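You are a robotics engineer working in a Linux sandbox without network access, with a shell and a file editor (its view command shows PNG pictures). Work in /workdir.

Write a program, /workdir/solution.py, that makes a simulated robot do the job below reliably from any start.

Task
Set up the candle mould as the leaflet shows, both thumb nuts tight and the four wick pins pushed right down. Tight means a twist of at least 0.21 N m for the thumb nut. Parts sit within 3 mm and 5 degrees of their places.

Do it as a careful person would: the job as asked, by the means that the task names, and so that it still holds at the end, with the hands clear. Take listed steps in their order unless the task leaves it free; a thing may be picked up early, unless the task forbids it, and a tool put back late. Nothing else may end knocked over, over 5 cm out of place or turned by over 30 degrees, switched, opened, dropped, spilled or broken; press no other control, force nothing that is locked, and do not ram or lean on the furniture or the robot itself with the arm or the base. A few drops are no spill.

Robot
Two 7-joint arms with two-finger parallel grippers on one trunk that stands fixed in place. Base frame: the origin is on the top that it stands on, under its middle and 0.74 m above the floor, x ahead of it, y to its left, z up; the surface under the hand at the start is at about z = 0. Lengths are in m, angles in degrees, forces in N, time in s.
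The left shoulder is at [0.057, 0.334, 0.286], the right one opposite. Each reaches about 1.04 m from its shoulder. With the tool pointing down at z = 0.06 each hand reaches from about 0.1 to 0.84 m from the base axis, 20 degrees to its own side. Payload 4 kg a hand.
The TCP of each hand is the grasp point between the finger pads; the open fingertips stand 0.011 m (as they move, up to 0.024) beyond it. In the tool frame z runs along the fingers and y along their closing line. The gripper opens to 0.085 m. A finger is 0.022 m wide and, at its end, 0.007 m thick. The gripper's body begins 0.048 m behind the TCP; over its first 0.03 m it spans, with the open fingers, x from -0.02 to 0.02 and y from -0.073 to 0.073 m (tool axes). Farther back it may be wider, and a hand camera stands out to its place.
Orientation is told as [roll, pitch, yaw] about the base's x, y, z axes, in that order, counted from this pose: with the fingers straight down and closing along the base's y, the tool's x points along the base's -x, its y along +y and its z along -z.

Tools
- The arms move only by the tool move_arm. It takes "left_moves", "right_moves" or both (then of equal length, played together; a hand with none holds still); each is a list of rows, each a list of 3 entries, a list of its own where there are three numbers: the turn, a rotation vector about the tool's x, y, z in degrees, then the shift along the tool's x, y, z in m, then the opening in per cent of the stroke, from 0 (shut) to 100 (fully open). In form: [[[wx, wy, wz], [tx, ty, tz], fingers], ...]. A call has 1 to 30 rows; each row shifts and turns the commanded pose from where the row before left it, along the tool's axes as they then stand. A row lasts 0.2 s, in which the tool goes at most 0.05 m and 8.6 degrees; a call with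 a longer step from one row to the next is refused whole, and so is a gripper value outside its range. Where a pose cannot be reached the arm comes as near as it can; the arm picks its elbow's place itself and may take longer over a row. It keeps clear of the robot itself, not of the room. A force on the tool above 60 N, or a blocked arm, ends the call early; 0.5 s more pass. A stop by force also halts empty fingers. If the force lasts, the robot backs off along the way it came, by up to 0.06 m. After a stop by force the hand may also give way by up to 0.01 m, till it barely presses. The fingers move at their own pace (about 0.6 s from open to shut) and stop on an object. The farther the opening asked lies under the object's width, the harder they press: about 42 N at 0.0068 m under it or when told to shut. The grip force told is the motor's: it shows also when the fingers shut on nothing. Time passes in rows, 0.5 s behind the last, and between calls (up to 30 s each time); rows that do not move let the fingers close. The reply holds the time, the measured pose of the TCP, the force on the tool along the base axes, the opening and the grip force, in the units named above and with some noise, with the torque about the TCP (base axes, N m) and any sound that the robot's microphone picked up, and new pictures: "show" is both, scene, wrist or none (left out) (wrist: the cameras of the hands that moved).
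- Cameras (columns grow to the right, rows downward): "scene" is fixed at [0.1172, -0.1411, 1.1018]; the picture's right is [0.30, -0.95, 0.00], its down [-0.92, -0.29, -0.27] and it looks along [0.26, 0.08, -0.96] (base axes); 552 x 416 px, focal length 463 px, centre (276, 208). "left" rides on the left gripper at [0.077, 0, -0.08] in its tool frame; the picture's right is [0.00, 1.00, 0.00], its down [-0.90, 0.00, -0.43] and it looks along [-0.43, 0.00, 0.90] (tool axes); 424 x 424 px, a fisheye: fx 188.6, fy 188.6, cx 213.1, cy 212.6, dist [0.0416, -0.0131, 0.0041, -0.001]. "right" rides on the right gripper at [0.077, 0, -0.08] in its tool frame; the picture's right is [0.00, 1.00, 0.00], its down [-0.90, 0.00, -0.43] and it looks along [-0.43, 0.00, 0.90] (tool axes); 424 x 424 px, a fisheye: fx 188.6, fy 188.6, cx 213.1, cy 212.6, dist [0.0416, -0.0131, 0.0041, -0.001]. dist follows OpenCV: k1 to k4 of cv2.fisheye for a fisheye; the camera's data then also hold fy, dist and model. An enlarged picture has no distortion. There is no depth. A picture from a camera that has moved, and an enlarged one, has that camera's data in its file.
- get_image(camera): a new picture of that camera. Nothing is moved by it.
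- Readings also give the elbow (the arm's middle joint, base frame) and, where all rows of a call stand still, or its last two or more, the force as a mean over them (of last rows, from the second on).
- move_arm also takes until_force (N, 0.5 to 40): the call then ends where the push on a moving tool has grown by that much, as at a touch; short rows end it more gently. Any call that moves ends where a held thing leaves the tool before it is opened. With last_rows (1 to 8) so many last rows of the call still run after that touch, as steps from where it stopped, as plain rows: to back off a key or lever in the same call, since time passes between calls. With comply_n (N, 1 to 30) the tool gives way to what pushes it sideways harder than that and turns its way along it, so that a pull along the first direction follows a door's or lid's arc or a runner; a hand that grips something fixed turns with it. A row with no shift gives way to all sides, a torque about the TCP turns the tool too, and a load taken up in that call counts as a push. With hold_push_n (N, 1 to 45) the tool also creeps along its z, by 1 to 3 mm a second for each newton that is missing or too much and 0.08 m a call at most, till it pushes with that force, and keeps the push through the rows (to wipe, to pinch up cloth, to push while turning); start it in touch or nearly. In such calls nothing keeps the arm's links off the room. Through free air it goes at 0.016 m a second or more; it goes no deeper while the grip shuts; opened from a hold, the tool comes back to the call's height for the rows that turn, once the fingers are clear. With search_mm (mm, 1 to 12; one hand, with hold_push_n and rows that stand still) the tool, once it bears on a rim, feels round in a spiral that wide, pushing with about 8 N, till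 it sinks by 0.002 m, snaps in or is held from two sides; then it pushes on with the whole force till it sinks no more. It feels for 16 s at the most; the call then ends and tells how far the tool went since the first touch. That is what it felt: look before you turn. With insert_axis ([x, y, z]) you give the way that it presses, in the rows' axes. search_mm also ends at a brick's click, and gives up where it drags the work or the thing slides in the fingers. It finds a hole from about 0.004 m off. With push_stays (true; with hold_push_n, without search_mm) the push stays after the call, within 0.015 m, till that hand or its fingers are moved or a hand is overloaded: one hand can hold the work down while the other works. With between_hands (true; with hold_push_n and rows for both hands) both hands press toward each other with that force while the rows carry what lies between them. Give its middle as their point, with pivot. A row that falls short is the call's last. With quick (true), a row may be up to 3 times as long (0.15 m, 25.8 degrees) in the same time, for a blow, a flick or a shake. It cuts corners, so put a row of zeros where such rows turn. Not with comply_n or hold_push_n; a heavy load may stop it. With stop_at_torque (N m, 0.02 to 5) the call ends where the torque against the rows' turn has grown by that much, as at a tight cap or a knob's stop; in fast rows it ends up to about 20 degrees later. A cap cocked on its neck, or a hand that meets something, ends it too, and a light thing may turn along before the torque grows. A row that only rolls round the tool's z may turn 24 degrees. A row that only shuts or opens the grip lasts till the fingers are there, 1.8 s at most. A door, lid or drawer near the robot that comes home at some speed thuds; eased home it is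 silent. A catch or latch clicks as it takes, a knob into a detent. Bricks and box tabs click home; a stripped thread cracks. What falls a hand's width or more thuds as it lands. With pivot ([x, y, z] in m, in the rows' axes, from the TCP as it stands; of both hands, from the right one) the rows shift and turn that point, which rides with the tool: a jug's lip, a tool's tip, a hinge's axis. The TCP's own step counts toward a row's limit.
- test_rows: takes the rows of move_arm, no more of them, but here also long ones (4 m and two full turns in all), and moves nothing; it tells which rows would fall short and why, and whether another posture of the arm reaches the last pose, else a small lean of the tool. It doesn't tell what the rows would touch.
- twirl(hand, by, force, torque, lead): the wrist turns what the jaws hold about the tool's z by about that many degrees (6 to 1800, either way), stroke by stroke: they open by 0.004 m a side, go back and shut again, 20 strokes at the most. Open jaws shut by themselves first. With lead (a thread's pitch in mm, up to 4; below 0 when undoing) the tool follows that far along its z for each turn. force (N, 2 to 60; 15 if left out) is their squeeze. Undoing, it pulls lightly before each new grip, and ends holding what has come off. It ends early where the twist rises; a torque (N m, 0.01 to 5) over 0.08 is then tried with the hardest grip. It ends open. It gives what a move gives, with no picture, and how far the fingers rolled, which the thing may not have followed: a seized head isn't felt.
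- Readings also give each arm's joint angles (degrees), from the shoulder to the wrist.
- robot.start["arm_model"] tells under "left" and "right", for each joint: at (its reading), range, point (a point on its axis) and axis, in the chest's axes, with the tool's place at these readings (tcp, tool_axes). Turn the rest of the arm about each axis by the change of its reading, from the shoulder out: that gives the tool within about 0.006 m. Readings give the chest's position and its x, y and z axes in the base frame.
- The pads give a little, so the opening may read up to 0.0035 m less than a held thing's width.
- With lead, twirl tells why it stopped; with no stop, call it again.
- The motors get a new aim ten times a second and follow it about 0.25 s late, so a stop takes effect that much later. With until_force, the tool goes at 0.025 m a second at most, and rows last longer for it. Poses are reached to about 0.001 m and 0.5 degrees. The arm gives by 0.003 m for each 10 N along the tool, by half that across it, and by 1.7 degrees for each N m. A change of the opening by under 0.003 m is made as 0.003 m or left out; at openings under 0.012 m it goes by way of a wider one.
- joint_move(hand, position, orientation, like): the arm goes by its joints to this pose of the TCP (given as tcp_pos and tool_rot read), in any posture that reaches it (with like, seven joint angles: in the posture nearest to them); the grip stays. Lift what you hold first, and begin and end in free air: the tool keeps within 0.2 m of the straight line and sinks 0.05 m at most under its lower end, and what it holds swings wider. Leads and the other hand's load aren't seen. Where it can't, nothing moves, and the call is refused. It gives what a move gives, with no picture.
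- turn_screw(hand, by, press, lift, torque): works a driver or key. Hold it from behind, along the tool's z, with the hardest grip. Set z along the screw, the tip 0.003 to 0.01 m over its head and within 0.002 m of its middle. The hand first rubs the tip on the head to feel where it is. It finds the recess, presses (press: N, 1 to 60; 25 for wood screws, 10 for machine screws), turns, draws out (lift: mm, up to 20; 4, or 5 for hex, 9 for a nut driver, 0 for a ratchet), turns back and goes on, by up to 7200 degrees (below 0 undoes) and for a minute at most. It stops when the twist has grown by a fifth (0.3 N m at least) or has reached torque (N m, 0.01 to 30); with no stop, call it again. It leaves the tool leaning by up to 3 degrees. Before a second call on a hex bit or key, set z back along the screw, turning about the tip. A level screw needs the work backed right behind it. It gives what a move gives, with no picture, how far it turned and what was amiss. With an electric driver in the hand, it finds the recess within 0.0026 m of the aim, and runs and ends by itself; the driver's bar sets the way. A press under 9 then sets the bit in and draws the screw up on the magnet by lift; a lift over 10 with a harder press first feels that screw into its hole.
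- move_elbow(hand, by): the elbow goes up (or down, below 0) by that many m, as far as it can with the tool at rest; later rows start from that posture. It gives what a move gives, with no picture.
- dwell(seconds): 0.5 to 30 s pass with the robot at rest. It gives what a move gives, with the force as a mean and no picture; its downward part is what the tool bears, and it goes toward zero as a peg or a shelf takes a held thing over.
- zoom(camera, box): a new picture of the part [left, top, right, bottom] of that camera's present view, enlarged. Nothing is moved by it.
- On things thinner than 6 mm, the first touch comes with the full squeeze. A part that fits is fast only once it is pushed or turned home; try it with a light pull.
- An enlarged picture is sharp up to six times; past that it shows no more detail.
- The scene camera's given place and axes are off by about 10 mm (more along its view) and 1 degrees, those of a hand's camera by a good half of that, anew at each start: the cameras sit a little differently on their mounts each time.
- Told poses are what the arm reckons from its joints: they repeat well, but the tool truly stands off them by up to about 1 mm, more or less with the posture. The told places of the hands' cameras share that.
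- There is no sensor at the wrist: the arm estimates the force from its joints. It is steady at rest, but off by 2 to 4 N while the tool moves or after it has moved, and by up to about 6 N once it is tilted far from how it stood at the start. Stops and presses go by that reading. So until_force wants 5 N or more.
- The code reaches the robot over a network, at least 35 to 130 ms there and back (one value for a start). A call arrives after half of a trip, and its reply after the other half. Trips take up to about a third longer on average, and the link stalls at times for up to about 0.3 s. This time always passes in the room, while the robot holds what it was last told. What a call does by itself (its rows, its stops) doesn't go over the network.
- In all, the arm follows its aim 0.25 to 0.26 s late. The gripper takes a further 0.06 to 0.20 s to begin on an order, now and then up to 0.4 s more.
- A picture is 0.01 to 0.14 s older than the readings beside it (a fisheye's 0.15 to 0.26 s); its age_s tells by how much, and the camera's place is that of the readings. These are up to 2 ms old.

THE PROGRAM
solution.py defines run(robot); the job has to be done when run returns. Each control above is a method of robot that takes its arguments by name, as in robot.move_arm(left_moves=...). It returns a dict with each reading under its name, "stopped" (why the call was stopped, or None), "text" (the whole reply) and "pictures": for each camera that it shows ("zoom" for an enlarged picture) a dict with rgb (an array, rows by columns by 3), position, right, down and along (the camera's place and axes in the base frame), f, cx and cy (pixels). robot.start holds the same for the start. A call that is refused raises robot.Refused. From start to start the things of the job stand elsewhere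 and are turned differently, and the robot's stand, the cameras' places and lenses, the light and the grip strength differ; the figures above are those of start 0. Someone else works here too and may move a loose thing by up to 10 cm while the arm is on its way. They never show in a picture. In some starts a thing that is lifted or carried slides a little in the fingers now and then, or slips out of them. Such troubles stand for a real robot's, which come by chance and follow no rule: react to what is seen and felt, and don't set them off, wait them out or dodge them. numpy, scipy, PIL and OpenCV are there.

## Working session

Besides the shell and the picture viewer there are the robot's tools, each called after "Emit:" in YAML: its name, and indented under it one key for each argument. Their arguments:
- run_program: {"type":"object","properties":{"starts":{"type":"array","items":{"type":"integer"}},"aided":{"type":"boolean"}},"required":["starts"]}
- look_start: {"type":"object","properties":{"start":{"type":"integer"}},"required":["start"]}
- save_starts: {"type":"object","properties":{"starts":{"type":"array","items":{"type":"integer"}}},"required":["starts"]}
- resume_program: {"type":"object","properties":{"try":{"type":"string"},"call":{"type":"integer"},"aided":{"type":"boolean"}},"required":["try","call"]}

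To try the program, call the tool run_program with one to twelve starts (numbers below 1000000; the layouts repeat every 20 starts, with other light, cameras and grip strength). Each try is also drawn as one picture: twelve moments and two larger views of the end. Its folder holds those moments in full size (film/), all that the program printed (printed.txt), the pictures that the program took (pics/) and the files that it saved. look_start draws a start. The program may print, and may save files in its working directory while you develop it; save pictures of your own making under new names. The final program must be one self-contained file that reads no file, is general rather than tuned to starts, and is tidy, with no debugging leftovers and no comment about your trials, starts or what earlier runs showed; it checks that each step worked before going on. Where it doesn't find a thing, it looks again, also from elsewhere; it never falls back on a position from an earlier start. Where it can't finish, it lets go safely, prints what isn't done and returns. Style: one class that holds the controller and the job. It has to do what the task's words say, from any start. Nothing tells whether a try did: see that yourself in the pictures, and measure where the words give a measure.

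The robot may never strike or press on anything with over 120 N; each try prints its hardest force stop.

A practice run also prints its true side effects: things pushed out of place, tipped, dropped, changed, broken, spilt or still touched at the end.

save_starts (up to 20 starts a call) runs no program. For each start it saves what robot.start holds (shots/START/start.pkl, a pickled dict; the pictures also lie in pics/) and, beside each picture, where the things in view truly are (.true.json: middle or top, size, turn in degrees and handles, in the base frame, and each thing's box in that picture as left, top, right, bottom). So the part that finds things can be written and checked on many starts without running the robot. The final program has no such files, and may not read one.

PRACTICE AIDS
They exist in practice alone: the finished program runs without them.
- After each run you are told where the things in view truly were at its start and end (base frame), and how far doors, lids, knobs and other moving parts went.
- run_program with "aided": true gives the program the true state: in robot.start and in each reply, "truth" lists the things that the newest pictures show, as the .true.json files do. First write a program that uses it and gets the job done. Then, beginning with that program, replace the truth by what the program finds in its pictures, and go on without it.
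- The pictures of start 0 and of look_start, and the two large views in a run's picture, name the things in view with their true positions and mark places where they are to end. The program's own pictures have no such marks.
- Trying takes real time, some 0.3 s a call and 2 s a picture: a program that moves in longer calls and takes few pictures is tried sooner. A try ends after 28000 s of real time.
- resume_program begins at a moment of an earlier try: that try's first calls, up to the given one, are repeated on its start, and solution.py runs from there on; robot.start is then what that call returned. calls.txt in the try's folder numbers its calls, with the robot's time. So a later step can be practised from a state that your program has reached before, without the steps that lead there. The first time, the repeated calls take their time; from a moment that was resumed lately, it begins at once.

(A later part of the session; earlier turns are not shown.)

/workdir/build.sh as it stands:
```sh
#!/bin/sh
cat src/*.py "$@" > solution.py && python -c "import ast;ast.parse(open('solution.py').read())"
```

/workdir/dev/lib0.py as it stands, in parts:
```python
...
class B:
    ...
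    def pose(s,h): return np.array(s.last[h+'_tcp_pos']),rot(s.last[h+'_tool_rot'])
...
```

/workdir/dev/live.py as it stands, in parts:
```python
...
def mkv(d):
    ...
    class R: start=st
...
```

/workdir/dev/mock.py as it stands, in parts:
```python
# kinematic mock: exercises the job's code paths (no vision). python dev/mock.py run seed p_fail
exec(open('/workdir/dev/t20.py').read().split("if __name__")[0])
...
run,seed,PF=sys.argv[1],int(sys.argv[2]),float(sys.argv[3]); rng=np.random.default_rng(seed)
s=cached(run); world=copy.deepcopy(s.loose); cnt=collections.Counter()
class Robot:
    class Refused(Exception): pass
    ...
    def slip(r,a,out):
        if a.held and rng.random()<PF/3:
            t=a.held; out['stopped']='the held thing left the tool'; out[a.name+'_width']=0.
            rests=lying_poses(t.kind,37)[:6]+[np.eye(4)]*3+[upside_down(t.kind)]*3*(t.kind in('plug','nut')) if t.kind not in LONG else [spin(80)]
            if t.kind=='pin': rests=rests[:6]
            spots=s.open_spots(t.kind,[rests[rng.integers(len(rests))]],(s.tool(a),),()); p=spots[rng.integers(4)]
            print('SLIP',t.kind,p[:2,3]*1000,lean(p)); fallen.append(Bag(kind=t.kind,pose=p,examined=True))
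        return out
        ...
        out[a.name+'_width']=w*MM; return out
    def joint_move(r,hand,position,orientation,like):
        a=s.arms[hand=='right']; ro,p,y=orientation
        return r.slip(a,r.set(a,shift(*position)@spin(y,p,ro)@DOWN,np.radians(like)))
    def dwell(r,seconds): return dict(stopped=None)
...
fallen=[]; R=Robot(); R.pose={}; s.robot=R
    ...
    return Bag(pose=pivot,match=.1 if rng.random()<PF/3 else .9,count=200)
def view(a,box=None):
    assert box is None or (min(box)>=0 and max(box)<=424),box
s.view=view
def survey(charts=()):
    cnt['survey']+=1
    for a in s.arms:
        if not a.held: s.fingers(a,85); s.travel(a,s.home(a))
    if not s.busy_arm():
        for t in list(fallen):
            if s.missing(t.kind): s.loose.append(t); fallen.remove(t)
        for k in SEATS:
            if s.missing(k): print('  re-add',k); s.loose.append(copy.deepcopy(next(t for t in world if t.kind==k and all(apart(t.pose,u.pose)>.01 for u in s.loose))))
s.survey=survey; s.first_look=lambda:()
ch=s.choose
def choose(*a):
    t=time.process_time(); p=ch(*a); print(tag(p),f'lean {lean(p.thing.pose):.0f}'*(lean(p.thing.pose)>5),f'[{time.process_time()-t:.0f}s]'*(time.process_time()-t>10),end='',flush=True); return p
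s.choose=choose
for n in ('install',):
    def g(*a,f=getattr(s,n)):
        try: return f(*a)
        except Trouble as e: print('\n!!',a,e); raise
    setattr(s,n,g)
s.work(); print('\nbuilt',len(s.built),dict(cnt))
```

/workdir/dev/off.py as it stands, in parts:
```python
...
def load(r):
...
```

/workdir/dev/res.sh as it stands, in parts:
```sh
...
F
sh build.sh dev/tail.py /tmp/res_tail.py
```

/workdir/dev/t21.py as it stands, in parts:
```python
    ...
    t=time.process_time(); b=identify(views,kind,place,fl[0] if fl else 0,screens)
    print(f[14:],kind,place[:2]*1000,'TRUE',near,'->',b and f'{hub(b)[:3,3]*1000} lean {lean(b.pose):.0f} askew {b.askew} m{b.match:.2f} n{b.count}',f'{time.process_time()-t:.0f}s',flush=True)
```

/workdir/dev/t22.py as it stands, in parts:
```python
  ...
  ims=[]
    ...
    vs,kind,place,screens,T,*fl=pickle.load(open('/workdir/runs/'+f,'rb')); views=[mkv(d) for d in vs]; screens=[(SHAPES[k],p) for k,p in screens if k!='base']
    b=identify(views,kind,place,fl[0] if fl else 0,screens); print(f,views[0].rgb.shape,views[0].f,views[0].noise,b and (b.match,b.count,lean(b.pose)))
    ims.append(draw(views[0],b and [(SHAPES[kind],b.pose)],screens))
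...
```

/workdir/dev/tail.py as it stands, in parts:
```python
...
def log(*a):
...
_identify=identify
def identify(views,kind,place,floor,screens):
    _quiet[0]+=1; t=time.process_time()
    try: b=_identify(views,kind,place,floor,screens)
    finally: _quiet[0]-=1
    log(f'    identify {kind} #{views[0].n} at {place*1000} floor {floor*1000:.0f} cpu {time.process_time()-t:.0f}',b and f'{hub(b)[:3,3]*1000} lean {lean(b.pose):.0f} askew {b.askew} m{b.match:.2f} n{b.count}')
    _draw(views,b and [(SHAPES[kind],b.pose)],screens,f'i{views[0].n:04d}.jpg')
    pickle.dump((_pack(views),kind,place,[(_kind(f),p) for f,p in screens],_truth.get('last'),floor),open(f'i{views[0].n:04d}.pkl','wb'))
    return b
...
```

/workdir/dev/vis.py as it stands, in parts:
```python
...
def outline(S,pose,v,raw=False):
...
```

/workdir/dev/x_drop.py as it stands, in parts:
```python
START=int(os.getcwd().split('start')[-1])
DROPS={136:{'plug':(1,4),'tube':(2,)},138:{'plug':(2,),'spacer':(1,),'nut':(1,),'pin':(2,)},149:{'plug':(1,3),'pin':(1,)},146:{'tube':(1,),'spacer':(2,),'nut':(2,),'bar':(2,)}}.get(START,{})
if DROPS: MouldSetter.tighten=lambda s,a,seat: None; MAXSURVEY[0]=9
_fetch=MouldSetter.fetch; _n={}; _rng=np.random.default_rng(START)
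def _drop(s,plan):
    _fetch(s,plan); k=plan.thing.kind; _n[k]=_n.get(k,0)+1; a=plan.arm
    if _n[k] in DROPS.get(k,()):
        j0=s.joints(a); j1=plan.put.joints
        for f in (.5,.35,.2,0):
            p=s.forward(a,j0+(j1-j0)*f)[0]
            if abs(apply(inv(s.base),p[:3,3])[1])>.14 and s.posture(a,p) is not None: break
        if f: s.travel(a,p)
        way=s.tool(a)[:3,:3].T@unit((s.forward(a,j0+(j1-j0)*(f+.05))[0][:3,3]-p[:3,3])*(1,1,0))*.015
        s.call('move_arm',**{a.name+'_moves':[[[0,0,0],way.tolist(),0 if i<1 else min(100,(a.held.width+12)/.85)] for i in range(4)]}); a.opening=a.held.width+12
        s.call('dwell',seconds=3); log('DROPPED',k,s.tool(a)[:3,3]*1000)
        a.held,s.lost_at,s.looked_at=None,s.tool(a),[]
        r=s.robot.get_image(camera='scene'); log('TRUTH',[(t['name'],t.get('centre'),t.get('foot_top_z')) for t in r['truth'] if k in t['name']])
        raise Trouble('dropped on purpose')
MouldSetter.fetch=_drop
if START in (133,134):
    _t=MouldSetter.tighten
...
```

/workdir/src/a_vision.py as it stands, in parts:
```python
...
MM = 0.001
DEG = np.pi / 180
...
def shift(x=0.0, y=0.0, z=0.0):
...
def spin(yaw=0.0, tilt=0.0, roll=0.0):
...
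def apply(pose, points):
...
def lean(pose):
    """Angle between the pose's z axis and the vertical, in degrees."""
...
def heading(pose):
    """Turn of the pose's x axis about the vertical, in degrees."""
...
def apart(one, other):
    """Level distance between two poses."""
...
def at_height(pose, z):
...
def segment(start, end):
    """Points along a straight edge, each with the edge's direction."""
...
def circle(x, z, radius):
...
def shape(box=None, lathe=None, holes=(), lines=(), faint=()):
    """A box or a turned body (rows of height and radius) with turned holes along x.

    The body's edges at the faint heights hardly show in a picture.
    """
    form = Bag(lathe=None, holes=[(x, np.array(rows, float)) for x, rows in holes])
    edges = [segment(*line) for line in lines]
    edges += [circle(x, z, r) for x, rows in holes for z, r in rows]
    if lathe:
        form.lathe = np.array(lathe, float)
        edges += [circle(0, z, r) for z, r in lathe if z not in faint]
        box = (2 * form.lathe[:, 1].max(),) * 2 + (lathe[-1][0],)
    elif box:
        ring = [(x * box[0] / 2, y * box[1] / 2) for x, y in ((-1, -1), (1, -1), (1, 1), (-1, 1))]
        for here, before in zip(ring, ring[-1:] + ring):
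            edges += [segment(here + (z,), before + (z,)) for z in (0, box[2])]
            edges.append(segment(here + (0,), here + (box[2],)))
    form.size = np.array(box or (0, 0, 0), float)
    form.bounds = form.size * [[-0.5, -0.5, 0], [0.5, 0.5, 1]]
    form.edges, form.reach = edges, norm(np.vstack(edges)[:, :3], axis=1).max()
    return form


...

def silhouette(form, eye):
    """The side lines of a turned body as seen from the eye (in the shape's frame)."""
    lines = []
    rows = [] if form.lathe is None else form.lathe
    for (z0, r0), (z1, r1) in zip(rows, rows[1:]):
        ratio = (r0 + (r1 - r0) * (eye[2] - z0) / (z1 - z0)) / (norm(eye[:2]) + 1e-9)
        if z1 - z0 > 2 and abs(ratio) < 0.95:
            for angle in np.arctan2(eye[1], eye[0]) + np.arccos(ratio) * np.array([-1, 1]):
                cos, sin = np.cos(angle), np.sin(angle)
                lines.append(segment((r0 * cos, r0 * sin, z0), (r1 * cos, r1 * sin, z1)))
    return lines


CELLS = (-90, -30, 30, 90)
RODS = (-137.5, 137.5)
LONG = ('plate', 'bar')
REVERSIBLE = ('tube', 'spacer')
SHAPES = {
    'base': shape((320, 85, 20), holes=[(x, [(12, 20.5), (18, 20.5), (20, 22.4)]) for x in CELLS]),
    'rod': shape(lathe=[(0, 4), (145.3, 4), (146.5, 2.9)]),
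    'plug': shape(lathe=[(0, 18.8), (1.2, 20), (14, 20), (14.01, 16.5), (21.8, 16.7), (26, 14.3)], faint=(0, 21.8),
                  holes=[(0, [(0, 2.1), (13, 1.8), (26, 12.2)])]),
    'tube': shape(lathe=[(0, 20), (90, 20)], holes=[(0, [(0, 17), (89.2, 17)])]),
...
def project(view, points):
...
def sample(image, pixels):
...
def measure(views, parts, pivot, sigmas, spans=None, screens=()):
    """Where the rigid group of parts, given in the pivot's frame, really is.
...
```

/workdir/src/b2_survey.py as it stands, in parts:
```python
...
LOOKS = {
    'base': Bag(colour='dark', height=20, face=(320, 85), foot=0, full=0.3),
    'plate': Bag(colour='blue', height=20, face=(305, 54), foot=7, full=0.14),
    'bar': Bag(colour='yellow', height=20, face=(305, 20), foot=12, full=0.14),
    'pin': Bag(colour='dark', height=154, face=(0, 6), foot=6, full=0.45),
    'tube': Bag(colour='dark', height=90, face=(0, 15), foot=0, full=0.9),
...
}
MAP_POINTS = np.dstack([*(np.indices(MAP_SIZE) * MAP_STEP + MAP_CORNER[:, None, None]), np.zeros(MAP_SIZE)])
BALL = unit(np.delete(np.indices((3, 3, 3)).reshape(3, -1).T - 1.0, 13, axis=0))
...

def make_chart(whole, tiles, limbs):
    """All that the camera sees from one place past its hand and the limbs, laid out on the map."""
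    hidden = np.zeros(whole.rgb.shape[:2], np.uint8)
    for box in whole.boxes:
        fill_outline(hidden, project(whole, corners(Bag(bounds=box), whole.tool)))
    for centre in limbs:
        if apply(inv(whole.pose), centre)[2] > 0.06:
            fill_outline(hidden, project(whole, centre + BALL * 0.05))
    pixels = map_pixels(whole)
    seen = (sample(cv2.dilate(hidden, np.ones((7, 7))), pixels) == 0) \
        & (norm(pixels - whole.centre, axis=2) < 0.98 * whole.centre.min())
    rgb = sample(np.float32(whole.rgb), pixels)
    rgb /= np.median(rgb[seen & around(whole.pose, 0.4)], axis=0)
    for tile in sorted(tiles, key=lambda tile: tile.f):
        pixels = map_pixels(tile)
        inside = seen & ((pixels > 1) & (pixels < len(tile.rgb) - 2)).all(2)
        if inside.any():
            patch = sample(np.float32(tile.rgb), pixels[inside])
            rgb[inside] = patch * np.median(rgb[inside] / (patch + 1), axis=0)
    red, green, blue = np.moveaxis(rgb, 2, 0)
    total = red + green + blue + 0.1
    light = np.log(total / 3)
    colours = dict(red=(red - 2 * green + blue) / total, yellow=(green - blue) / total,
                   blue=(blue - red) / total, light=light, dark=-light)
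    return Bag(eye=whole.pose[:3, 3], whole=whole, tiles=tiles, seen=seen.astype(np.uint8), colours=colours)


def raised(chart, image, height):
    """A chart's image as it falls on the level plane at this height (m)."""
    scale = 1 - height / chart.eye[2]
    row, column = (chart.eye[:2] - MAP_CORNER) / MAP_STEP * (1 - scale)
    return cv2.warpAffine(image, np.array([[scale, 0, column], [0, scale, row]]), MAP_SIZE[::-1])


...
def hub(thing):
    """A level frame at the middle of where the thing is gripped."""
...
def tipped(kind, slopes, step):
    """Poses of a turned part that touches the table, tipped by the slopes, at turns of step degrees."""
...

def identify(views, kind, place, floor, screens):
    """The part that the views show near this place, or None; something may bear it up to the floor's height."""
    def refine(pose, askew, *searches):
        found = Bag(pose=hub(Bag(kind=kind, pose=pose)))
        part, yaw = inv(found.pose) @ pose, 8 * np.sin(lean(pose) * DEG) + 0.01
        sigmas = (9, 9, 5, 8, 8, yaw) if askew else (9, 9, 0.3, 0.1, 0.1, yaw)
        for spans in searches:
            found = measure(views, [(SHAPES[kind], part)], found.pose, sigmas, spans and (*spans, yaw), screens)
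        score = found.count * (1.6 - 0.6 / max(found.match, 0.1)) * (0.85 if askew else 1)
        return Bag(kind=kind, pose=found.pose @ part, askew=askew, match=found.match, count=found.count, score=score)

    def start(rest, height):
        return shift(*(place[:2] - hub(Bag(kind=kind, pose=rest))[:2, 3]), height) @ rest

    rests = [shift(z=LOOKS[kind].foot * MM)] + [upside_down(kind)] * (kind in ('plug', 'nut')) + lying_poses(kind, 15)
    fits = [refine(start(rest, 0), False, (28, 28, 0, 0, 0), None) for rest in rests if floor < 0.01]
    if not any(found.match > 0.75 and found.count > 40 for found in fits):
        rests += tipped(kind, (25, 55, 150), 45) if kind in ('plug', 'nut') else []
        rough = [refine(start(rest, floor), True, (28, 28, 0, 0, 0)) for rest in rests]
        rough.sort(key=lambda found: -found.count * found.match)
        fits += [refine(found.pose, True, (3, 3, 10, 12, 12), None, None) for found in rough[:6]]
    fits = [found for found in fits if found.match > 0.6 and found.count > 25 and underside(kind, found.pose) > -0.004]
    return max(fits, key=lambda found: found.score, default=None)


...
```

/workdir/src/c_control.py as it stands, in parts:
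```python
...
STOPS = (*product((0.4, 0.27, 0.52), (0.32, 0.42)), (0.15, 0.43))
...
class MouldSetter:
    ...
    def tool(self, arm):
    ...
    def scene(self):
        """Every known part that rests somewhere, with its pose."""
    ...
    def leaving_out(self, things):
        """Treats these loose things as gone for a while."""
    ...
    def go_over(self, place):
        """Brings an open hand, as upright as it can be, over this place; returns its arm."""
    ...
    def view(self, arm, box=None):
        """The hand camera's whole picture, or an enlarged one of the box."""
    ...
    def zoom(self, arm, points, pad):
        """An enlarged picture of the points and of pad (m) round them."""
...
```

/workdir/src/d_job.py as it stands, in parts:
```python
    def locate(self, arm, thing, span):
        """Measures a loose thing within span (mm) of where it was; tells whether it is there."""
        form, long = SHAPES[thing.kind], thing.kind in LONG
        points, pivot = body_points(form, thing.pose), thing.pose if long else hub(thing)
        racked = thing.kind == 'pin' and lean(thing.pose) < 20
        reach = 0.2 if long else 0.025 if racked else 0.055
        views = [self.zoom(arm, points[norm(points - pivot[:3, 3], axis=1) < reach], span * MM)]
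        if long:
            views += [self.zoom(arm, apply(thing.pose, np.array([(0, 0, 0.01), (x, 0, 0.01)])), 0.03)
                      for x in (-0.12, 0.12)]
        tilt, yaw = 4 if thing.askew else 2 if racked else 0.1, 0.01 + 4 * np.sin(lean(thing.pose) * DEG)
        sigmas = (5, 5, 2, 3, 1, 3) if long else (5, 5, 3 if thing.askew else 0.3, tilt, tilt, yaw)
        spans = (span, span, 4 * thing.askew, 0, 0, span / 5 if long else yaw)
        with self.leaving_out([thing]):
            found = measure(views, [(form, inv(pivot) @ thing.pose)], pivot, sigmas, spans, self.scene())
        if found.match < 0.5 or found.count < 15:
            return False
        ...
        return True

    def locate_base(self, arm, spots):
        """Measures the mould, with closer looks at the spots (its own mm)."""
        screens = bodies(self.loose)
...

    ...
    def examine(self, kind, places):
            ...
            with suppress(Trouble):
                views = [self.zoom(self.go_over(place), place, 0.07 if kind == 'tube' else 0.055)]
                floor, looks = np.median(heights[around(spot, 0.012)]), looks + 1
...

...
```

View /workdir/v/a.png

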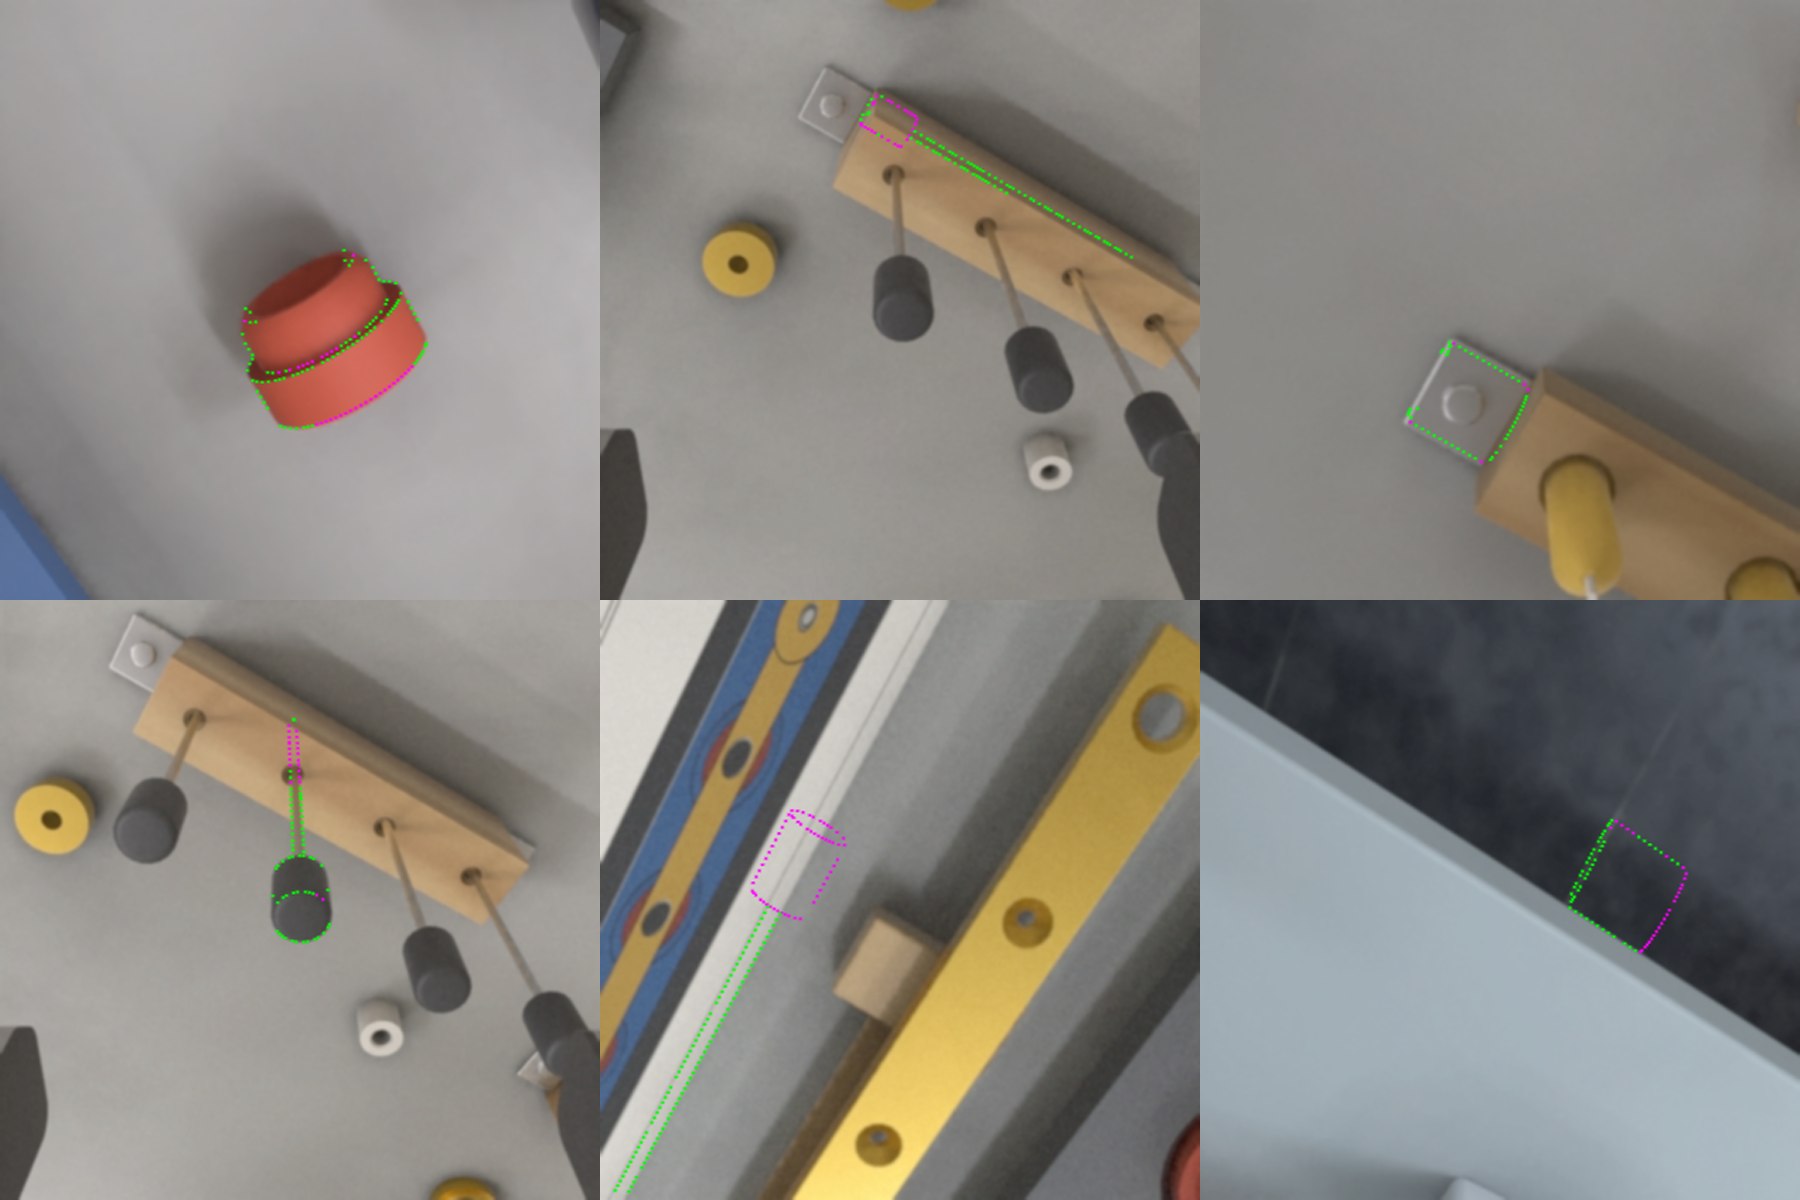

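```bash
cd /workdir && python - <<'EOF'
t=open('src/a_vision.py').read()
t=t.replace("""    The body's edges at the faint heights hardly show in a picture.
    \"\"\"
    form = Bag(lathe=None, holes=""","""    The body's edges at the faint heights show in a picture only where they are its outline.
    \"\"\"
    form = Bag(lathe=None, faint=faint, holes=""")
old=t[t.index("def silhouette(form, eye):"):t.index("CELLS = (")]
new='''def silhouette(form, eye):
    """The side lines and faint edges of a turned body as seen from the eye (in the shape's frame)."""
    if form.lathe is None:
        return []
    lines, runs = [], np.diff(form.lathe, axis=0, prepend=0)
    for (z0, r0), (z1, r1), before, after in zip(form.lathe, form.lathe[1:], runs, runs[1:]):
        ratio = (r0 + (r1 - r0) * (eye[2] - z0) / (z1 - z0)) / (norm(eye[:2]) + 1e-9)
        if z1 - z0 > 2 and abs(ratio) < 0.95:
            for angle in np.arctan2(eye[1], eye[0]) + np.arccos(ratio) * np.array([-1, 1]):
                cos, sin = np.cos(angle), np.sin(angle)
                lines.append(segment((r0 * cos, r0 * sin, z0), (r1 * cos, r1 * sin, z1)))
        if z0 in form.faint:
            ring = circle(0, z0, r0)
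            facing = [(ring[:, :2] @ eye[:2] / r0 - r0) * up - (eye[2] - z0) * out for up, out in (before, after)]
            lines.append(ring[np.prod(facing, axis=0) < 0])
    return lines


'''
t=t.replace(old,new)
t=t.replace("(21.8, 16.7), (26, 14.3)], faint=(0, 21.8),\n                  holes=","(21.8, 16.7), (26, 14.3)],\n                  faint=(0, 1.2, 21.8), holes=")
open('src/a_vision.py','w').write(t)

t=open('src/b2_survey.py').read()
old=t[t.index("    red, green, blue = np.moveaxis(rgb, 2, 0)"):t.index("def raised(")]
new='''    return Bag(eye=whole.pose[:3, 3], whole=whole, tiles=tiles, seen=seen.astype(np.uint8), colours=tints(rgb))


'''
t=t.replace(old,new)
t=t.replace('''def make_chart(whole, tiles, limbs):''','''def tints(rgb):
    """How much of each colour the pixels have; they are given as shares of the table's colour."""
    red, green, blue = np.moveaxis(rgb, -1, 0)
    total = red + green + blue + 0.1
    light = np.log(total / 3)
    return dict(red=(red - 2 * green + blue) / total, yellow=(green - blue) / total,
                blue=(blue - red) / total, light=light, dark=-light)


def make_chart(whole, tiles, limbs):''')
t=t.replace('''def identify(views, kind, place, floor, screens):
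    """The part that the views show near this place''','''def has_colour(view, thing):
    """Tells whether the view shows the part's colour where the part should be; a tube has none."""
    look, centre = LOOKS[thing.kind], hub(thing)[:3, 3]
    rgb = sample(view.rgb, project(view, centre + BALL * 0.6 * look.face[1] * MM)) / (np.median(view.rgb, (0, 1)) + 1)
    return thing.kind == 'tube' or np.median(tints(rgb)[look.colour]) > look.full / 3


def identify(view, kind, place, floor, screens):
    """The part that the view shows near this place''')
t=t.replace("found = measure(views, [(SHAPES[kind], part)], found.pose, sigmas, spans and (*spans, yaw), screens)\n        score = found.count * (1.6 - 0.6 / max(found.match, 0.1)) * (0.85 if askew else 1)\n        return Bag(kind=kind, pose=found.pose @ part, askew=askew, match=found.match, count=found.count, score=score)",
"""found = measure([view], [(SHAPES[kind], part)], found.pose, sigmas, spans and (*spans, yaw), screens)
        thing = Bag(kind=kind, pose=found.pose @ part, askew=askew, count=found.count)
        thing.match = found.match * has_colour(view, thing)
        return thing""")
t=t.replace("    return max(fits, key=lambda found: found.score, default=None)","    return max(fits, key=lambda found: found.count * (1.6 - 0.6 / found.match) * (1 - 0.15 * found.askew), default=None)")
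open('src/b2_survey.py','w').write(t)
t=open('src/d_job.py').read()
t=t.replace("views = [self.zoom(self.go_over(place), place, 0.07 if kind == 'tube' else 0.055)]","view = self.zoom(self.go_over(place), place, 0.07 if kind == 'tube' else 0.055)").replace("identify(views, kind, place, floor, screens)","identify(view, kind, place, floor, screens)")
open('src/d_job.py','w').write(t)
for f in ('dev/t21.py','dev/t22.py'):
    t=open(f).read(); t=t.replace("identify(views,kind","identify(views[0],kind"); open(f,'w').write(t)
t=open('dev/tail.py').read()
t=t.replace("def identify(views,kind,place,floor,screens):\n","def identify(view,kind,place,floor,screens):\n    views=[view]\n").replace("_identify(views,kind","_identify(view,kind")
open('dev/tail.py','w').write(t)
EOF
export OMP_NUM_THREADS=1 OPENBLAS_NUM_THREADS=1; cd runs; L="018_start133/i0188.pkl 018_start133/i0306.pkl 018_start133/i0350.pkl 018_start133/i0354.pkl 018_start133/i0461.pkl 018_start135/i0194.pkl 018_start135/i0356.pkl 018_start135/i0360.pkl 018_start136/i0146.pkl 018_start136/i0400.pkl 018_start136/i0803.pkl 018_start136/i0496.pkl 018_start136/i0612.pkl 018_start136/i0889.pkl 018_start136/i0404.pkl"; cd ..; (python dev/t21.py $(for f in $L; do echo runs/$f; done) > /tmp/o1.txt 2>&1 & timeout 500 python dev/t21.py $(ls runs/018_start1{38,46,49}/i*.pkl | awk 'NR%2') > /tmp/o2.txt 2>&1; wait); cat /tmp/o1.txt; grep -v "TRUE \[\] -> None" /tmp/o2.txt
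```

```text
133/i0188.pkl plug [449.7 300.8] TRUE [] -> [445.1 299.1  12.8] lean 180 askew False m0.94 n95 5s
133/i0306.pkl pin [ 443.6 -309.6] TRUE [] -> [ 445.3 -336.9    7.2] lean 88 askew False m0.62 n90 9s
133/i0350.pkl pin [ 442.2 -192.6] TRUE [] -> [ 447.  -184.6    7.2] lean 88 askew False m0.76 n82 4s
133/i0354.pkl pin [ 443.2 -232. ] TRUE [] -> [ 441.6 -232.6  147.2] lean 3 askew True m0.73 n61 9s
133/i0461.pkl pin [488. -20.] TRUE [] -> None 9s
135/i0194.pkl spacer [-50. 278.] TRUE [] -> None 4s
135/i0356.pkl spacer [ 380. -324.] TRUE [] -> None 3s
135/i0360.pkl pin [ 442.1 -208.7] TRUE [(array([ 441., -170.,   84.]), 6, 161), (array([ 441., -209.,   84.]), 6, 161)] -> [ 454.  -204.9    8.7] lean 89 askew True m0.63 n67 9s
136/i0146.pkl plug [ 42.4 132.2] TRUE [(array([ 46., 130.,  13.]), 0, 26)] -> [ 45.8 130.   12.8] lean 180 askew False m0.99 n98 6s
136/i0400.pkl plug [143.1  18.5] TRUE [(array([140.,  25.,  20.]), -5, 45)] -> [140.2  24.4  18.3] lean 86 askew True m0.85 n103 14s
136/i0803.pkl plug [140.  26.] TRUE [(array([140.,  25.,  20.]), -5, 45)] -> [140.1  24.5  18.1] lean 86 askew True m0.78 n95 12s
136/i0496.pkl pin [ 442.  -309.4] TRUE [(array([ 441., -270.,   84.]), 6, 161), (array([ 441., -309.,   84.]), 6, 161)] -> [ 442.8 -309.6  150.3] lean 1 askew True m0.64 n53 9s
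136/i0612.pkl pin [ 441.4 -192.2] TRUE [(array([ 441., -192.,   84.]), 6, 161), (array([ 441., -231.,   84.]), 6, 161)] -> [ 453.8 -184.6    7.2] lean 88 askew False m0.62 n89 8s
136/i0889.pkl pin [ 510. -540.] TRUE [] -> None 10s
136/i0404.pkl plug [524. -30.] TRUE [(array([520.,  -6.,  13.]), 0, 26)] -> [520.1  -6.1  12.9] lean 180 askew False m0.97 n69 6s
138/i0274.pkl pin [ 441.8 -259.4] TRUE [(array([ 441., -220.,   84.]), 6, 161), (array([ 441., -259.,   84.]), 6, 161)] -> [ 443.4 -259.2  151.5] lean 0 askew False m0.64 n49 8s
146/i0134.pkl tube [371.3 466.2] TRUE [(array([373., 467.,  45.]), 0, 90)] -> [372.9 467.3  45.1] lean 0 askew False m0.80 n182 2s
146/i0595.pkl spacer [ 239.5 -258. ] TRUE [] -> [ 240.5 -259.7   10. ] lean 0 askew False m0.85 n71 1s
149/i0152.pkl pin [440.   -9.5] TRUE [(array([441.,  30.,  84.]), 6, 161), (array([441.,  -9.,  84.]), 6, 161)] -> [442.6  -9.4 150.6] lean 1 askew True m0.68 n53 7s
149/i0260.pkl plug [486. 664.] TRUE [] -> [485.7 665.4  12.9] lean 180 askew False m1.00 n99 6s
```

```bash
cd /workdir && python - <<'EOF'
t=open('src/b2_survey.py').read()
t=t.replace("""        thing.match = found.match * has_colour(view, thing)
""","""        thing.match = found.match * has_colour(view, thing)
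        if kind == 'pin' and lean(thing.pose) < 20:
            thing.pose, thing.askew = at_height(hub(thing), LOOKS[kind].foot * MM), False
""")
open('src/b2_survey.py','w').write(t)
t=open('dev/t21.py').read()
t=t.replace("    print(f[14:],kind","    v=views[0]; c=b and np.median(tints(sample(v.rgb, project(v, hub(b)[:3,3] + BALL * 0.6 * LOOKS[kind].face[1] * MM)) / (np.median(v.rgb, (0, 1)) + 1))[LOOKS[kind].colour])/LOOKS[kind].full\n    print(f[14:],c and round(c,2),kind")
open('dev/t21.py','w').write(t)
EOF
export OMP_NUM_THREADS=1 OPENBLAS_NUM_THREADS=1; (python dev/t21.py runs/018_start133/i0{188,306,350,354}.pkl runs/018_start135/i0360.pkl runs/018_start136/i0{400,496,612}.pkl  > /tmp/o1.txt 2>&1 & python dev/t21.py runs/018_start138/i0274.pkl runs/018_start146/i0{595,388}.pkl runs/018_start149/i0{152,147,165}.pkl > /tmp/o2.txt 2>&1; wait); cat /tmp/o1.txt /tmp/o2.txt | sed 's/TRUE.*->//'
```

```text
133/i0188.pkl 1.73 plug [449.7 300.8]  [445.1 299.1  12.8] lean 180 askew False m0.94 n95 6s
133/i0306.pkl 0.67 pin [ 443.6 -309.6]  [ 445.3 -336.9    7.2] lean 88 askew False m0.62 n90 8s
133/i0350.pkl 0.72 pin [ 442.2 -192.6]  [ 447.  -184.6    7.2] lean 88 askew False m0.76 n82 4s
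133/i0354.pkl 2.29 pin [ 443.2 -232. ]  [ 446.8 -229.5  151.5] lean 0 askew False m0.76 n57 7s
135/i0360.pkl 1.99 pin [ 442.1 -208.7]  [ 440.8 -210.7  151.5] lean 0 askew False m0.67 n54 8s
136/i0400.pkl 1.83 plug [143.1  18.5]  [140.2  24.4  18.3] lean 86 askew True m0.85 n103 13s
136/i0496.pkl 2.45 pin [ 442.  -309.4]  [ 446.6 -309.3  151.5] lean 0 askew False m0.79 n58 7s
136/i0612.pkl 1.09 pin [ 441.4 -192.2]  [ 453.8 -184.6    7.2] lean 88 askew False m0.62 n89 9s
138/i0274.pkl 2.31 pin [ 441.8 -259.4]  [ 446.3 -259.4  151.5] lean 0 askew False m0.75 n45 9s
146/i0595.pkl 0.67 spacer [ 239.5 -258. ]  [ 240.5 -259.7   10. ] lean 0 askew False m0.85 n71 1s
146/i0388.pkl -0.53 tube [-54.1 113.6]  [-45.5 113.9  19.6] lean 90 askew False m0.95 n168 2s
149/i0152.pkl 1.57 pin [440.   -9.5]  [442.2  -8.7 151.5] lean 0 askew False m0.70 n64 8s
149/i0147.pkl 1.92 plug [588.5 616.6]  [589.5 615.1  12.9] lean 0 askew False m0.90 n245 6s
149/i0165.pkl None pin [-62. 510.]  None 9s
```

```bash
cd /workdir && python - <<'EOF'
t=open('src/b2_survey.py').read()
t=t.replace("""        if kind == 'pin' and lean(thing.pose) < 20:
            thing.pose, thing.askew = at_height(hub(thing), LOOKS[kind].foot * MM), False
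""","")
t=t.replace("""        found = Bag(pose=hub(Bag(kind=kind, pose=pose)))
        part, yaw = inv(found.pose) @ pose, 8 * np.sin(lean(pose) * DEG) + 0.01
        sigmas = (9, 9, 5, 8, 8, yaw) if askew else (9, 9, 0.3, 0.1, 0.1, yaw)
        for spans in searches:
            found = measure([view], [(SHAPES[kind], part)], found.pose, sigmas, spans and (*spans, yaw), screens)
        thing = Bag(kind=kind, pose=found.pose @ part, askew=askew, count=found.count)
        thing.match = found.match * has_colour(view, thing)
        return thing
""","""        thing = Bag(kind=kind, pose=pose, askew=askew)
        found, sigmas = Bag(pose=hub(thing)), (9, 9, *leeway(thing))
        part = inv(found.pose) @ pose
        for spans in searches:
            found = measure([view], [(SHAPES[kind], part)], found.pose, sigmas, spans and (*spans, sigmas[5]), screens)
        thing.pose, thing.count = found.pose @ part, found.count
        thing.match = found.match * has_colour(view, thing)
        return thing
""")
old=t[t.index("def has_colour("):t.index("def identify(")]
new='''def is_racked(thing):
    return thing.kind == 'pin' and lean(thing.pose) < 20


def leeway(thing):
    """By how much a turned part's height (mm), its two tilts and its turn may differ from what is known."""
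    tilt = 8 if thing.askew else 2 if is_racked(thing) else 0.1
    return 5 if thing.askew else 0.3, tilt, tilt, 0.01 + 8 * np.sin(lean(thing.pose) * DEG)


def has_colour(view, thing):
    """Tells whether the view shows the part's colour where the part should be."""
    look, centre = LOOKS[thing.kind], hub(thing)[:3, 3]
    rgb = sample(view.rgb, project(view, centre + BALL * 0.6 * look.face[1] * MM)) / (np.median(view.rgb, (0, 1)) + 1)
    return np.median(tints(rgb)[look.colour]) > LEAST_TINTS.get(thing.kind, -np.inf)


'''
t=t.replace(old,new)
t=t.replace("MAP_POINTS = np.dstack(","LEAST_TINTS = {'plug': 0.12, 'spacer': 0.13, 'nut': 0.1, 'pin': 0.56}\nMAP_POINTS = np.dstack(")
t=t.replace("""        rests += tipped(kind, (25, 55, 150), 45) if kind in ('plug', 'nut') else []
""","""        rests = rests[kind == 'pin':] + tipped(kind, (25, 55, 150), 45) * (kind in ('plug', 'nut'))
""")
open('src/b2_survey.py','w').write(t)
t=open('src/d_job.py').read()
old=t[t.index("        racked = thing.kind == 'pin' and lean(thing.pose) < 20"):t.index("    def locate_base(")]
new='''        reach = 0.2 if long else 0.025 if is_racked(thing) else 0.055
        views = [self.zoom(arm, points[norm(points - pivot[:3, 3], axis=1) < reach], span * MM)]
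        if long:
            views += [self.zoom(arm, apply(thing.pose, np.array([(0, 0, 0.01), (x, 0, 0.01)])), 0.03)
                      for x in (-0.12, 0.12)]
        sigmas = (5, 5, 2, 3, 1, 3) if long else (5, 5, *leeway(thing))
        spans = (span, span, 4 * thing.askew, 0, 0, span / 5 if long else sigmas[5] / 2)
        with self.leaving_out([thing]):
            found = measure(views, [(form, inv(pivot) @ thing.pose)], pivot, sigmas, spans, self.scene())
        if found.match < 0.5 or found.count < 15:
            return False
        if is_racked(thing):
            thing.pose = shift(*found.pose[:2, 3], thing.pose[2, 3]) @ spin(heading(thing.pose))
        else:
            thing.pose = found.pose @ inv(pivot) @ thing.pose
        return True

'''
t=t.replace(old,new)
open('src/d_job.py','w').write(t)
EOF
export OMP_NUM_THREADS=1 OPENBLAS_NUM_THREADS=1; (python dev/t21.py runs/018_start133/i0{188,306,350,354}.pkl runs/018_start135/i0360.pkl runs/018_start136/i0{400,496,612}.pkl  > /tmp/o1.txt 2>&1 & python dev/t21.py runs/018_start138/i0274.pkl runs/018_start146/i0{595,388}.pkl runs/018_start149/i0{152,147,165}.pkl > /tmp/o2.txt 2>&1; wait); cat /tmp/o1.txt /tmp/o2.txt | sed 's/TRUE.*->//'
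```

```text
133/i0188.pkl 1.73 plug [449.7 300.8]  [445.1 299.1  12.8] lean 180 askew False m0.94 n95 6s
133/i0306.pkl 2.03 pin [ 443.6 -309.6]  [ 443.4 -309.6  151.5] lean 1 askew False m0.69 n55 8s
133/i0350.pkl 2.1 pin [ 442.2 -192.6]  [ 443.1 -192.6  151.5] lean 1 askew False m0.62 n54 7s
133/i0354.pkl 2.08 pin [ 443.2 -232. ]  [ 443.5 -231.5  151.5] lean 1 askew False m0.62 n50 7s
135/i0360.pkl 1.42 pin [ 442.1 -208.7]  [ 454.  -204.9    8.7] lean 89 askew True m0.63 n67 7s
136/i0400.pkl 1.83 plug [143.1  18.5]  [140.2  24.4  18.3] lean 86 askew True m0.85 n103 11s
136/i0496.pkl 2.04 pin [ 442.  -309.4]  [ 443.4 -309.5  151.5] lean 1 askew False m0.64 n53 8s
136/i0612.pkl 2.15 pin [ 441.4 -192.2]  [ 443.5 -192.6  151.5] lean 1 askew False m0.62 n47 6s
138/i0274.pkl 1.93 pin [ 441.8 -259.4]  [ 443.4 -259.4  151.5] lean 0 askew False m0.65 n48 8s
146/i0595.pkl 0.67 spacer [ 239.5 -258. ]  [ 240.5 -259.7   10. ] lean 0 askew False m0.85 n71 1s
146/i0388.pkl -0.53 tube [-54.1 113.6]  [-45.5 113.9  19.6] lean 90 askew False m0.95 n168 2s
149/i0152.pkl 2.15 pin [440.   -9.5]  [442.8  -9.8 151.5] lean 1 askew False m0.73 n59 7s
149/i0147.pkl 1.92 plug [588.5 616.6]  [589.5 615.1  12.9] lean 0 askew False m0.90 n245 4s
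149/i0165.pkl None pin [-62. 510.]  None 8s
```

```bash
cd /workdir && python - <<'EOF'
t=open('src/b2_survey.py').read()
t=t.replace("""        thing.match = found.match * has_colour(view, thing)
""","""        # A rack hides a pin's foot, while any straight edge passes for the shaft of a lying one.
        allowance = 0.15 if is_racked(thing) else -0.1 * (kind == 'pin')
        thing.match = (found.match + allowance) * has_colour(view, thing)
""")
open('src/b2_survey.py','w').write(t)
EOF
cat > dev/t23.py <<'EOF'
exec(open('/workdir/dev/live.py').read())
import re,collections
want=sys.argv[1]; R=collections.defaultdict(list)
for d in sys.argv[2:]:
    who={}
    for l in open(d+'/log.txt'):
        m=re.match(r'\s+fit (\w+) (\w+) #(\d+) .* m(\S+) n(\d+)',l)
        if m: who.setdefault(int(m[3]),(m[1],m[2],float(m[4]),int(m[5])))
    for f in sorted(glob.glob(d+'/f*.pkl')):
        w=who.get(int(f[-8:-4]))
        if not w or w[1]!=want: continue
        vs,parts,pivot,res,scr=pickle.load(open(f,'rb')); views=[mkv(v) for v in vs]; parts=[(SHAPES[k],p) for k,p in parts]; scr=[(SHAPES[k],p) for k,p in scr]
        sg,sp={'inspect':((1.5,1.5,1,.3,.3,.2),(2,2,0,0,0,0)),'locate':((5,5,.3,.1,.1,.01),(12,12,0,0,0,0)),'look_in_hand':((3,.3,3,.5,3,.4),None)}[w[0]]
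        r=measure(views,parts,pivot,sg,sp,scr); R[w[0]].append([w[2],r.match,w[3],r.count,*(inv(res)@r.pose)[:3,3]*1000,*(inv(pivot)@r.pose)[:3,3]*1000])
np.set_printoptions(precision=2)
for k,v in R.items():
    v=np.array(v); print(k,len(v),'\n min',v.min(0),'\n med',np.median(v,0),'\n max',v.max(0),'\n sd ',v.std(0))
EOF
python dev/t23.py plug runs/018_start13[2-59]
```

```text
locate 5 
 min [  0.67   0.83 231.   261.    -0.09   0.06  -0.37  -0.56  -0.72  -0.84] 
 med [  0.68   0.85 240.   267.     0.03   0.15  -0.3   -0.05   0.24  -0.62] 
 max [  0.7    0.88 241.   278.     0.14   0.17  -0.28   0.32   0.45  -0.38] 
 sd  [0.01 0.02 3.63 6.36 0.08 0.04 0.03 0.31 0.42 0.17]
inspect 14 
 min [  0.79   0.77 246.   253.    -0.2   -0.18  -0.93  -0.88  -0.71  -1.61] 
 med [  0.83   0.85 260.5  265.5    0.14  -0.11  -0.77  -0.09   0.21  -0.97] 
 max [  0.9    0.9  293.   300.     0.17   0.19  -0.66   1.53   1.    -0.39] 
 sd  [ 0.03  0.03 11.83 11.74  0.11  0.11  0.09  0.63  0.49  0.4 ]
look_in_hand 2 
 min [  0.68   0.73 184.   186.    -0.4    0.02   0.45  -0.79   0.     0.24] 
 med [  0.69   0.76 184.   187.5   -0.36   0.02   0.49  -0.5    0.01   0.34] 
 max [  0.7    0.79 184.   189.    -0.33   0.03   0.53  -0.21   0.02   0.43] 
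 sd  [0.01 0.03 0.   1.5  0.03 0.   0.04 0.29 0.01 0.09]
```

```bash
cd /workdir && python - <<'EOF'
t=open('dev/mock.py').read()
t=t.replace("examined=True","askew=False")
old=t[t.index("def view(a,box=None):"):t.index("ch=s.choose")]
new='''def view(a,box=None):
    assert box is None or (min(box)>=0 and max(box)<=424),box
s.view=view
s.chart=lambda a: Bag(whole=Bag(tool=s.tool(a)))
def identify(view,kind,place,floor,screens):
    cnt['identify']+=1
    for t in list(fallen):
        if t.kind==kind and norm(hub(t)[:2,3]-place[:2])<.03: fallen.remove(t); t.askew=False; return t
def find_things(charts,kind,count,known=()):
    out=[t for t in fallen if t.kind==kind]; [fallen.remove(t) for t in out]; return out
def suspects(charts,kind,anywhere):
    if not [t for t in fallen if t.kind==kind]:
        print('  re-add',kind); fallen.append(copy.deepcopy(next(t for t in world if t.kind==kind and all(apart(t.pose,u.pose)>.01 for u in s.loose))))
    return [hub(t)[:3,3] for t in fallen if t.kind==kind]
fm=s.find_missing
def find_missing(charts,kind): suspects(charts,kind,0); fm(charts,kind)
s.suspects=suspects; s.find_missing=find_missing; s.find_base=lambda c:True; s.survey=lambda:None
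import traceback
'''
t=t.replace(old,new)
t=t.replace("for n in ('install',):","for n in ('install','seek','look_ahead'):").replace("except Trouble as e: print('\\n!!',a,e); raise","except Trouble as e: print('\\n!!',a[:2],e); raise\n        except Exception: traceback.print_exc(); raise")
t=t.replace("    def joint_move(r,hand,position,orientation,like):\n","    def joint_move(r,hand,position,orientation,like):\n        if rng.random()<PF/3: raise r.Refused('x')\n")
open('dev/mock.py','w').write(t)
EOF
export OMP_NUM_THREADS=1 OPENBLAS_NUM_THREADS=1; (timeout 550 python dev/mock.py 018_start132 1 0.25 > /tmp/o1.txt 2>&1 & timeout 550 python dev/mock.py 018_start133 2 0.25 > /tmp/o2.txt 2>&1; wait); cat /tmp/o1.txt /tmp/o2.txt
```

```text
 l5   l0   l1  
!! ('plug', 30) the plug is not where it was
  re-add plug
 l0   r7   r0  
!! ('tube', -90) the mould is not where it was
 r0  SLIP tube [235.8 169.1] 90.00025715719497

!! ('tube', -30) the tube has slipped out
 r1   l2  
!! ('tube', 30) the mould is not where it was
 l10/-30 lean 90 
!! ('tube', 90) the tube is not where it was
  re-add tube
 l0  
!! ('tube', 90) the tube is not where it was
  re-add tube

!! ('tube', 90) no tube is to be seen
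 l0   l6/-10  
!! ('plate', 0) the mould is not where it was
 r1  
!! ('spacer', -137.5) the spacer is not where it was
  re-add spacer
 l4/-15  
!! ('spacer', 137.5) no spacer is to be seen
 r1   r2   r1   Tl12/15nut[ 298.  -328.5]   l0   r1   r0   r1  
!! ('pin', 30) the mould is not where it was
 r1  
built 18 {'locate': 46, 'look_in_hand': 103, 'locate_base': 31, 'inspect': 27, 'identify': 12}
 l5  
!! ('plug', -90) the mould is not where it was
 l1   l1   Tr16/15plug[187.2 349.9]  
!! ('plug', 90) the plug is not where it was
  re-add plug
 l6  
!! ('plug', 90) the plug is not where it was
  re-add plug

!! ('plug', 90) no plug is to be seen
 l6  
!! ('plug', 90) the mould is not where it was
 l1  
!! ('tube', -90) the mould is not where it was
 l1   l1   l4/15  
!! ('tube', 90) the mould is not where it was
 l1   l0  
!! ('spacer', -137.5) the mould is not where it was
 r2   l2   l0   l4   r1  
!! ('pin', -90) the mould is not where it was
SLIP pin [ 552.7 -326.8] 87.80012089793816

!! ('pin', -90) the pin has slipped out
 r0   r0   r1   r32/-75pin[ 668.1 -238.5] lean 88 [22s]
!! ('pin', 90) the mould is not where it was

built 18 {'locate': 43, 'look_in_hand': 112, 'locate_base': 35, 'inspect': 26, 'identify': 6}
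```

```bash
cd /workdir && python - <<'EOF'
t=open('dev/x_drop.py').read()
t=t[:t.index("if START in (133,134):")]
t=t.replace("MAXSURVEY[0]=9","MAXSEEK[0]=10").replace("a.held,s.lost_at,s.looked_at=None,s.tool(a),[]","a.held=None; s.lost.append((k,s.tool(a)))")
open('dev/x_drop.py','w').write(t)
EOF
rm -rf /tmp/src_v4; cp -r src /tmp/src_v4; sh build.sh dev/tail.py dev/x_drop.py && python -c "
import os; os.makedirs('/tmp/x_start136',exist_ok=True); os.chdir('/tmp/x_start136'); exec(open('/workdir/solution.py').read()); print('ok')"; df -h /workdir | tail -1; free -m | head -2
```

```text
ok
/dev/vda        252G   11G   71G  14% /
               total        used        free      shared  buff/cache   available
Mem:            3984         398        3308          13         512        3586
```

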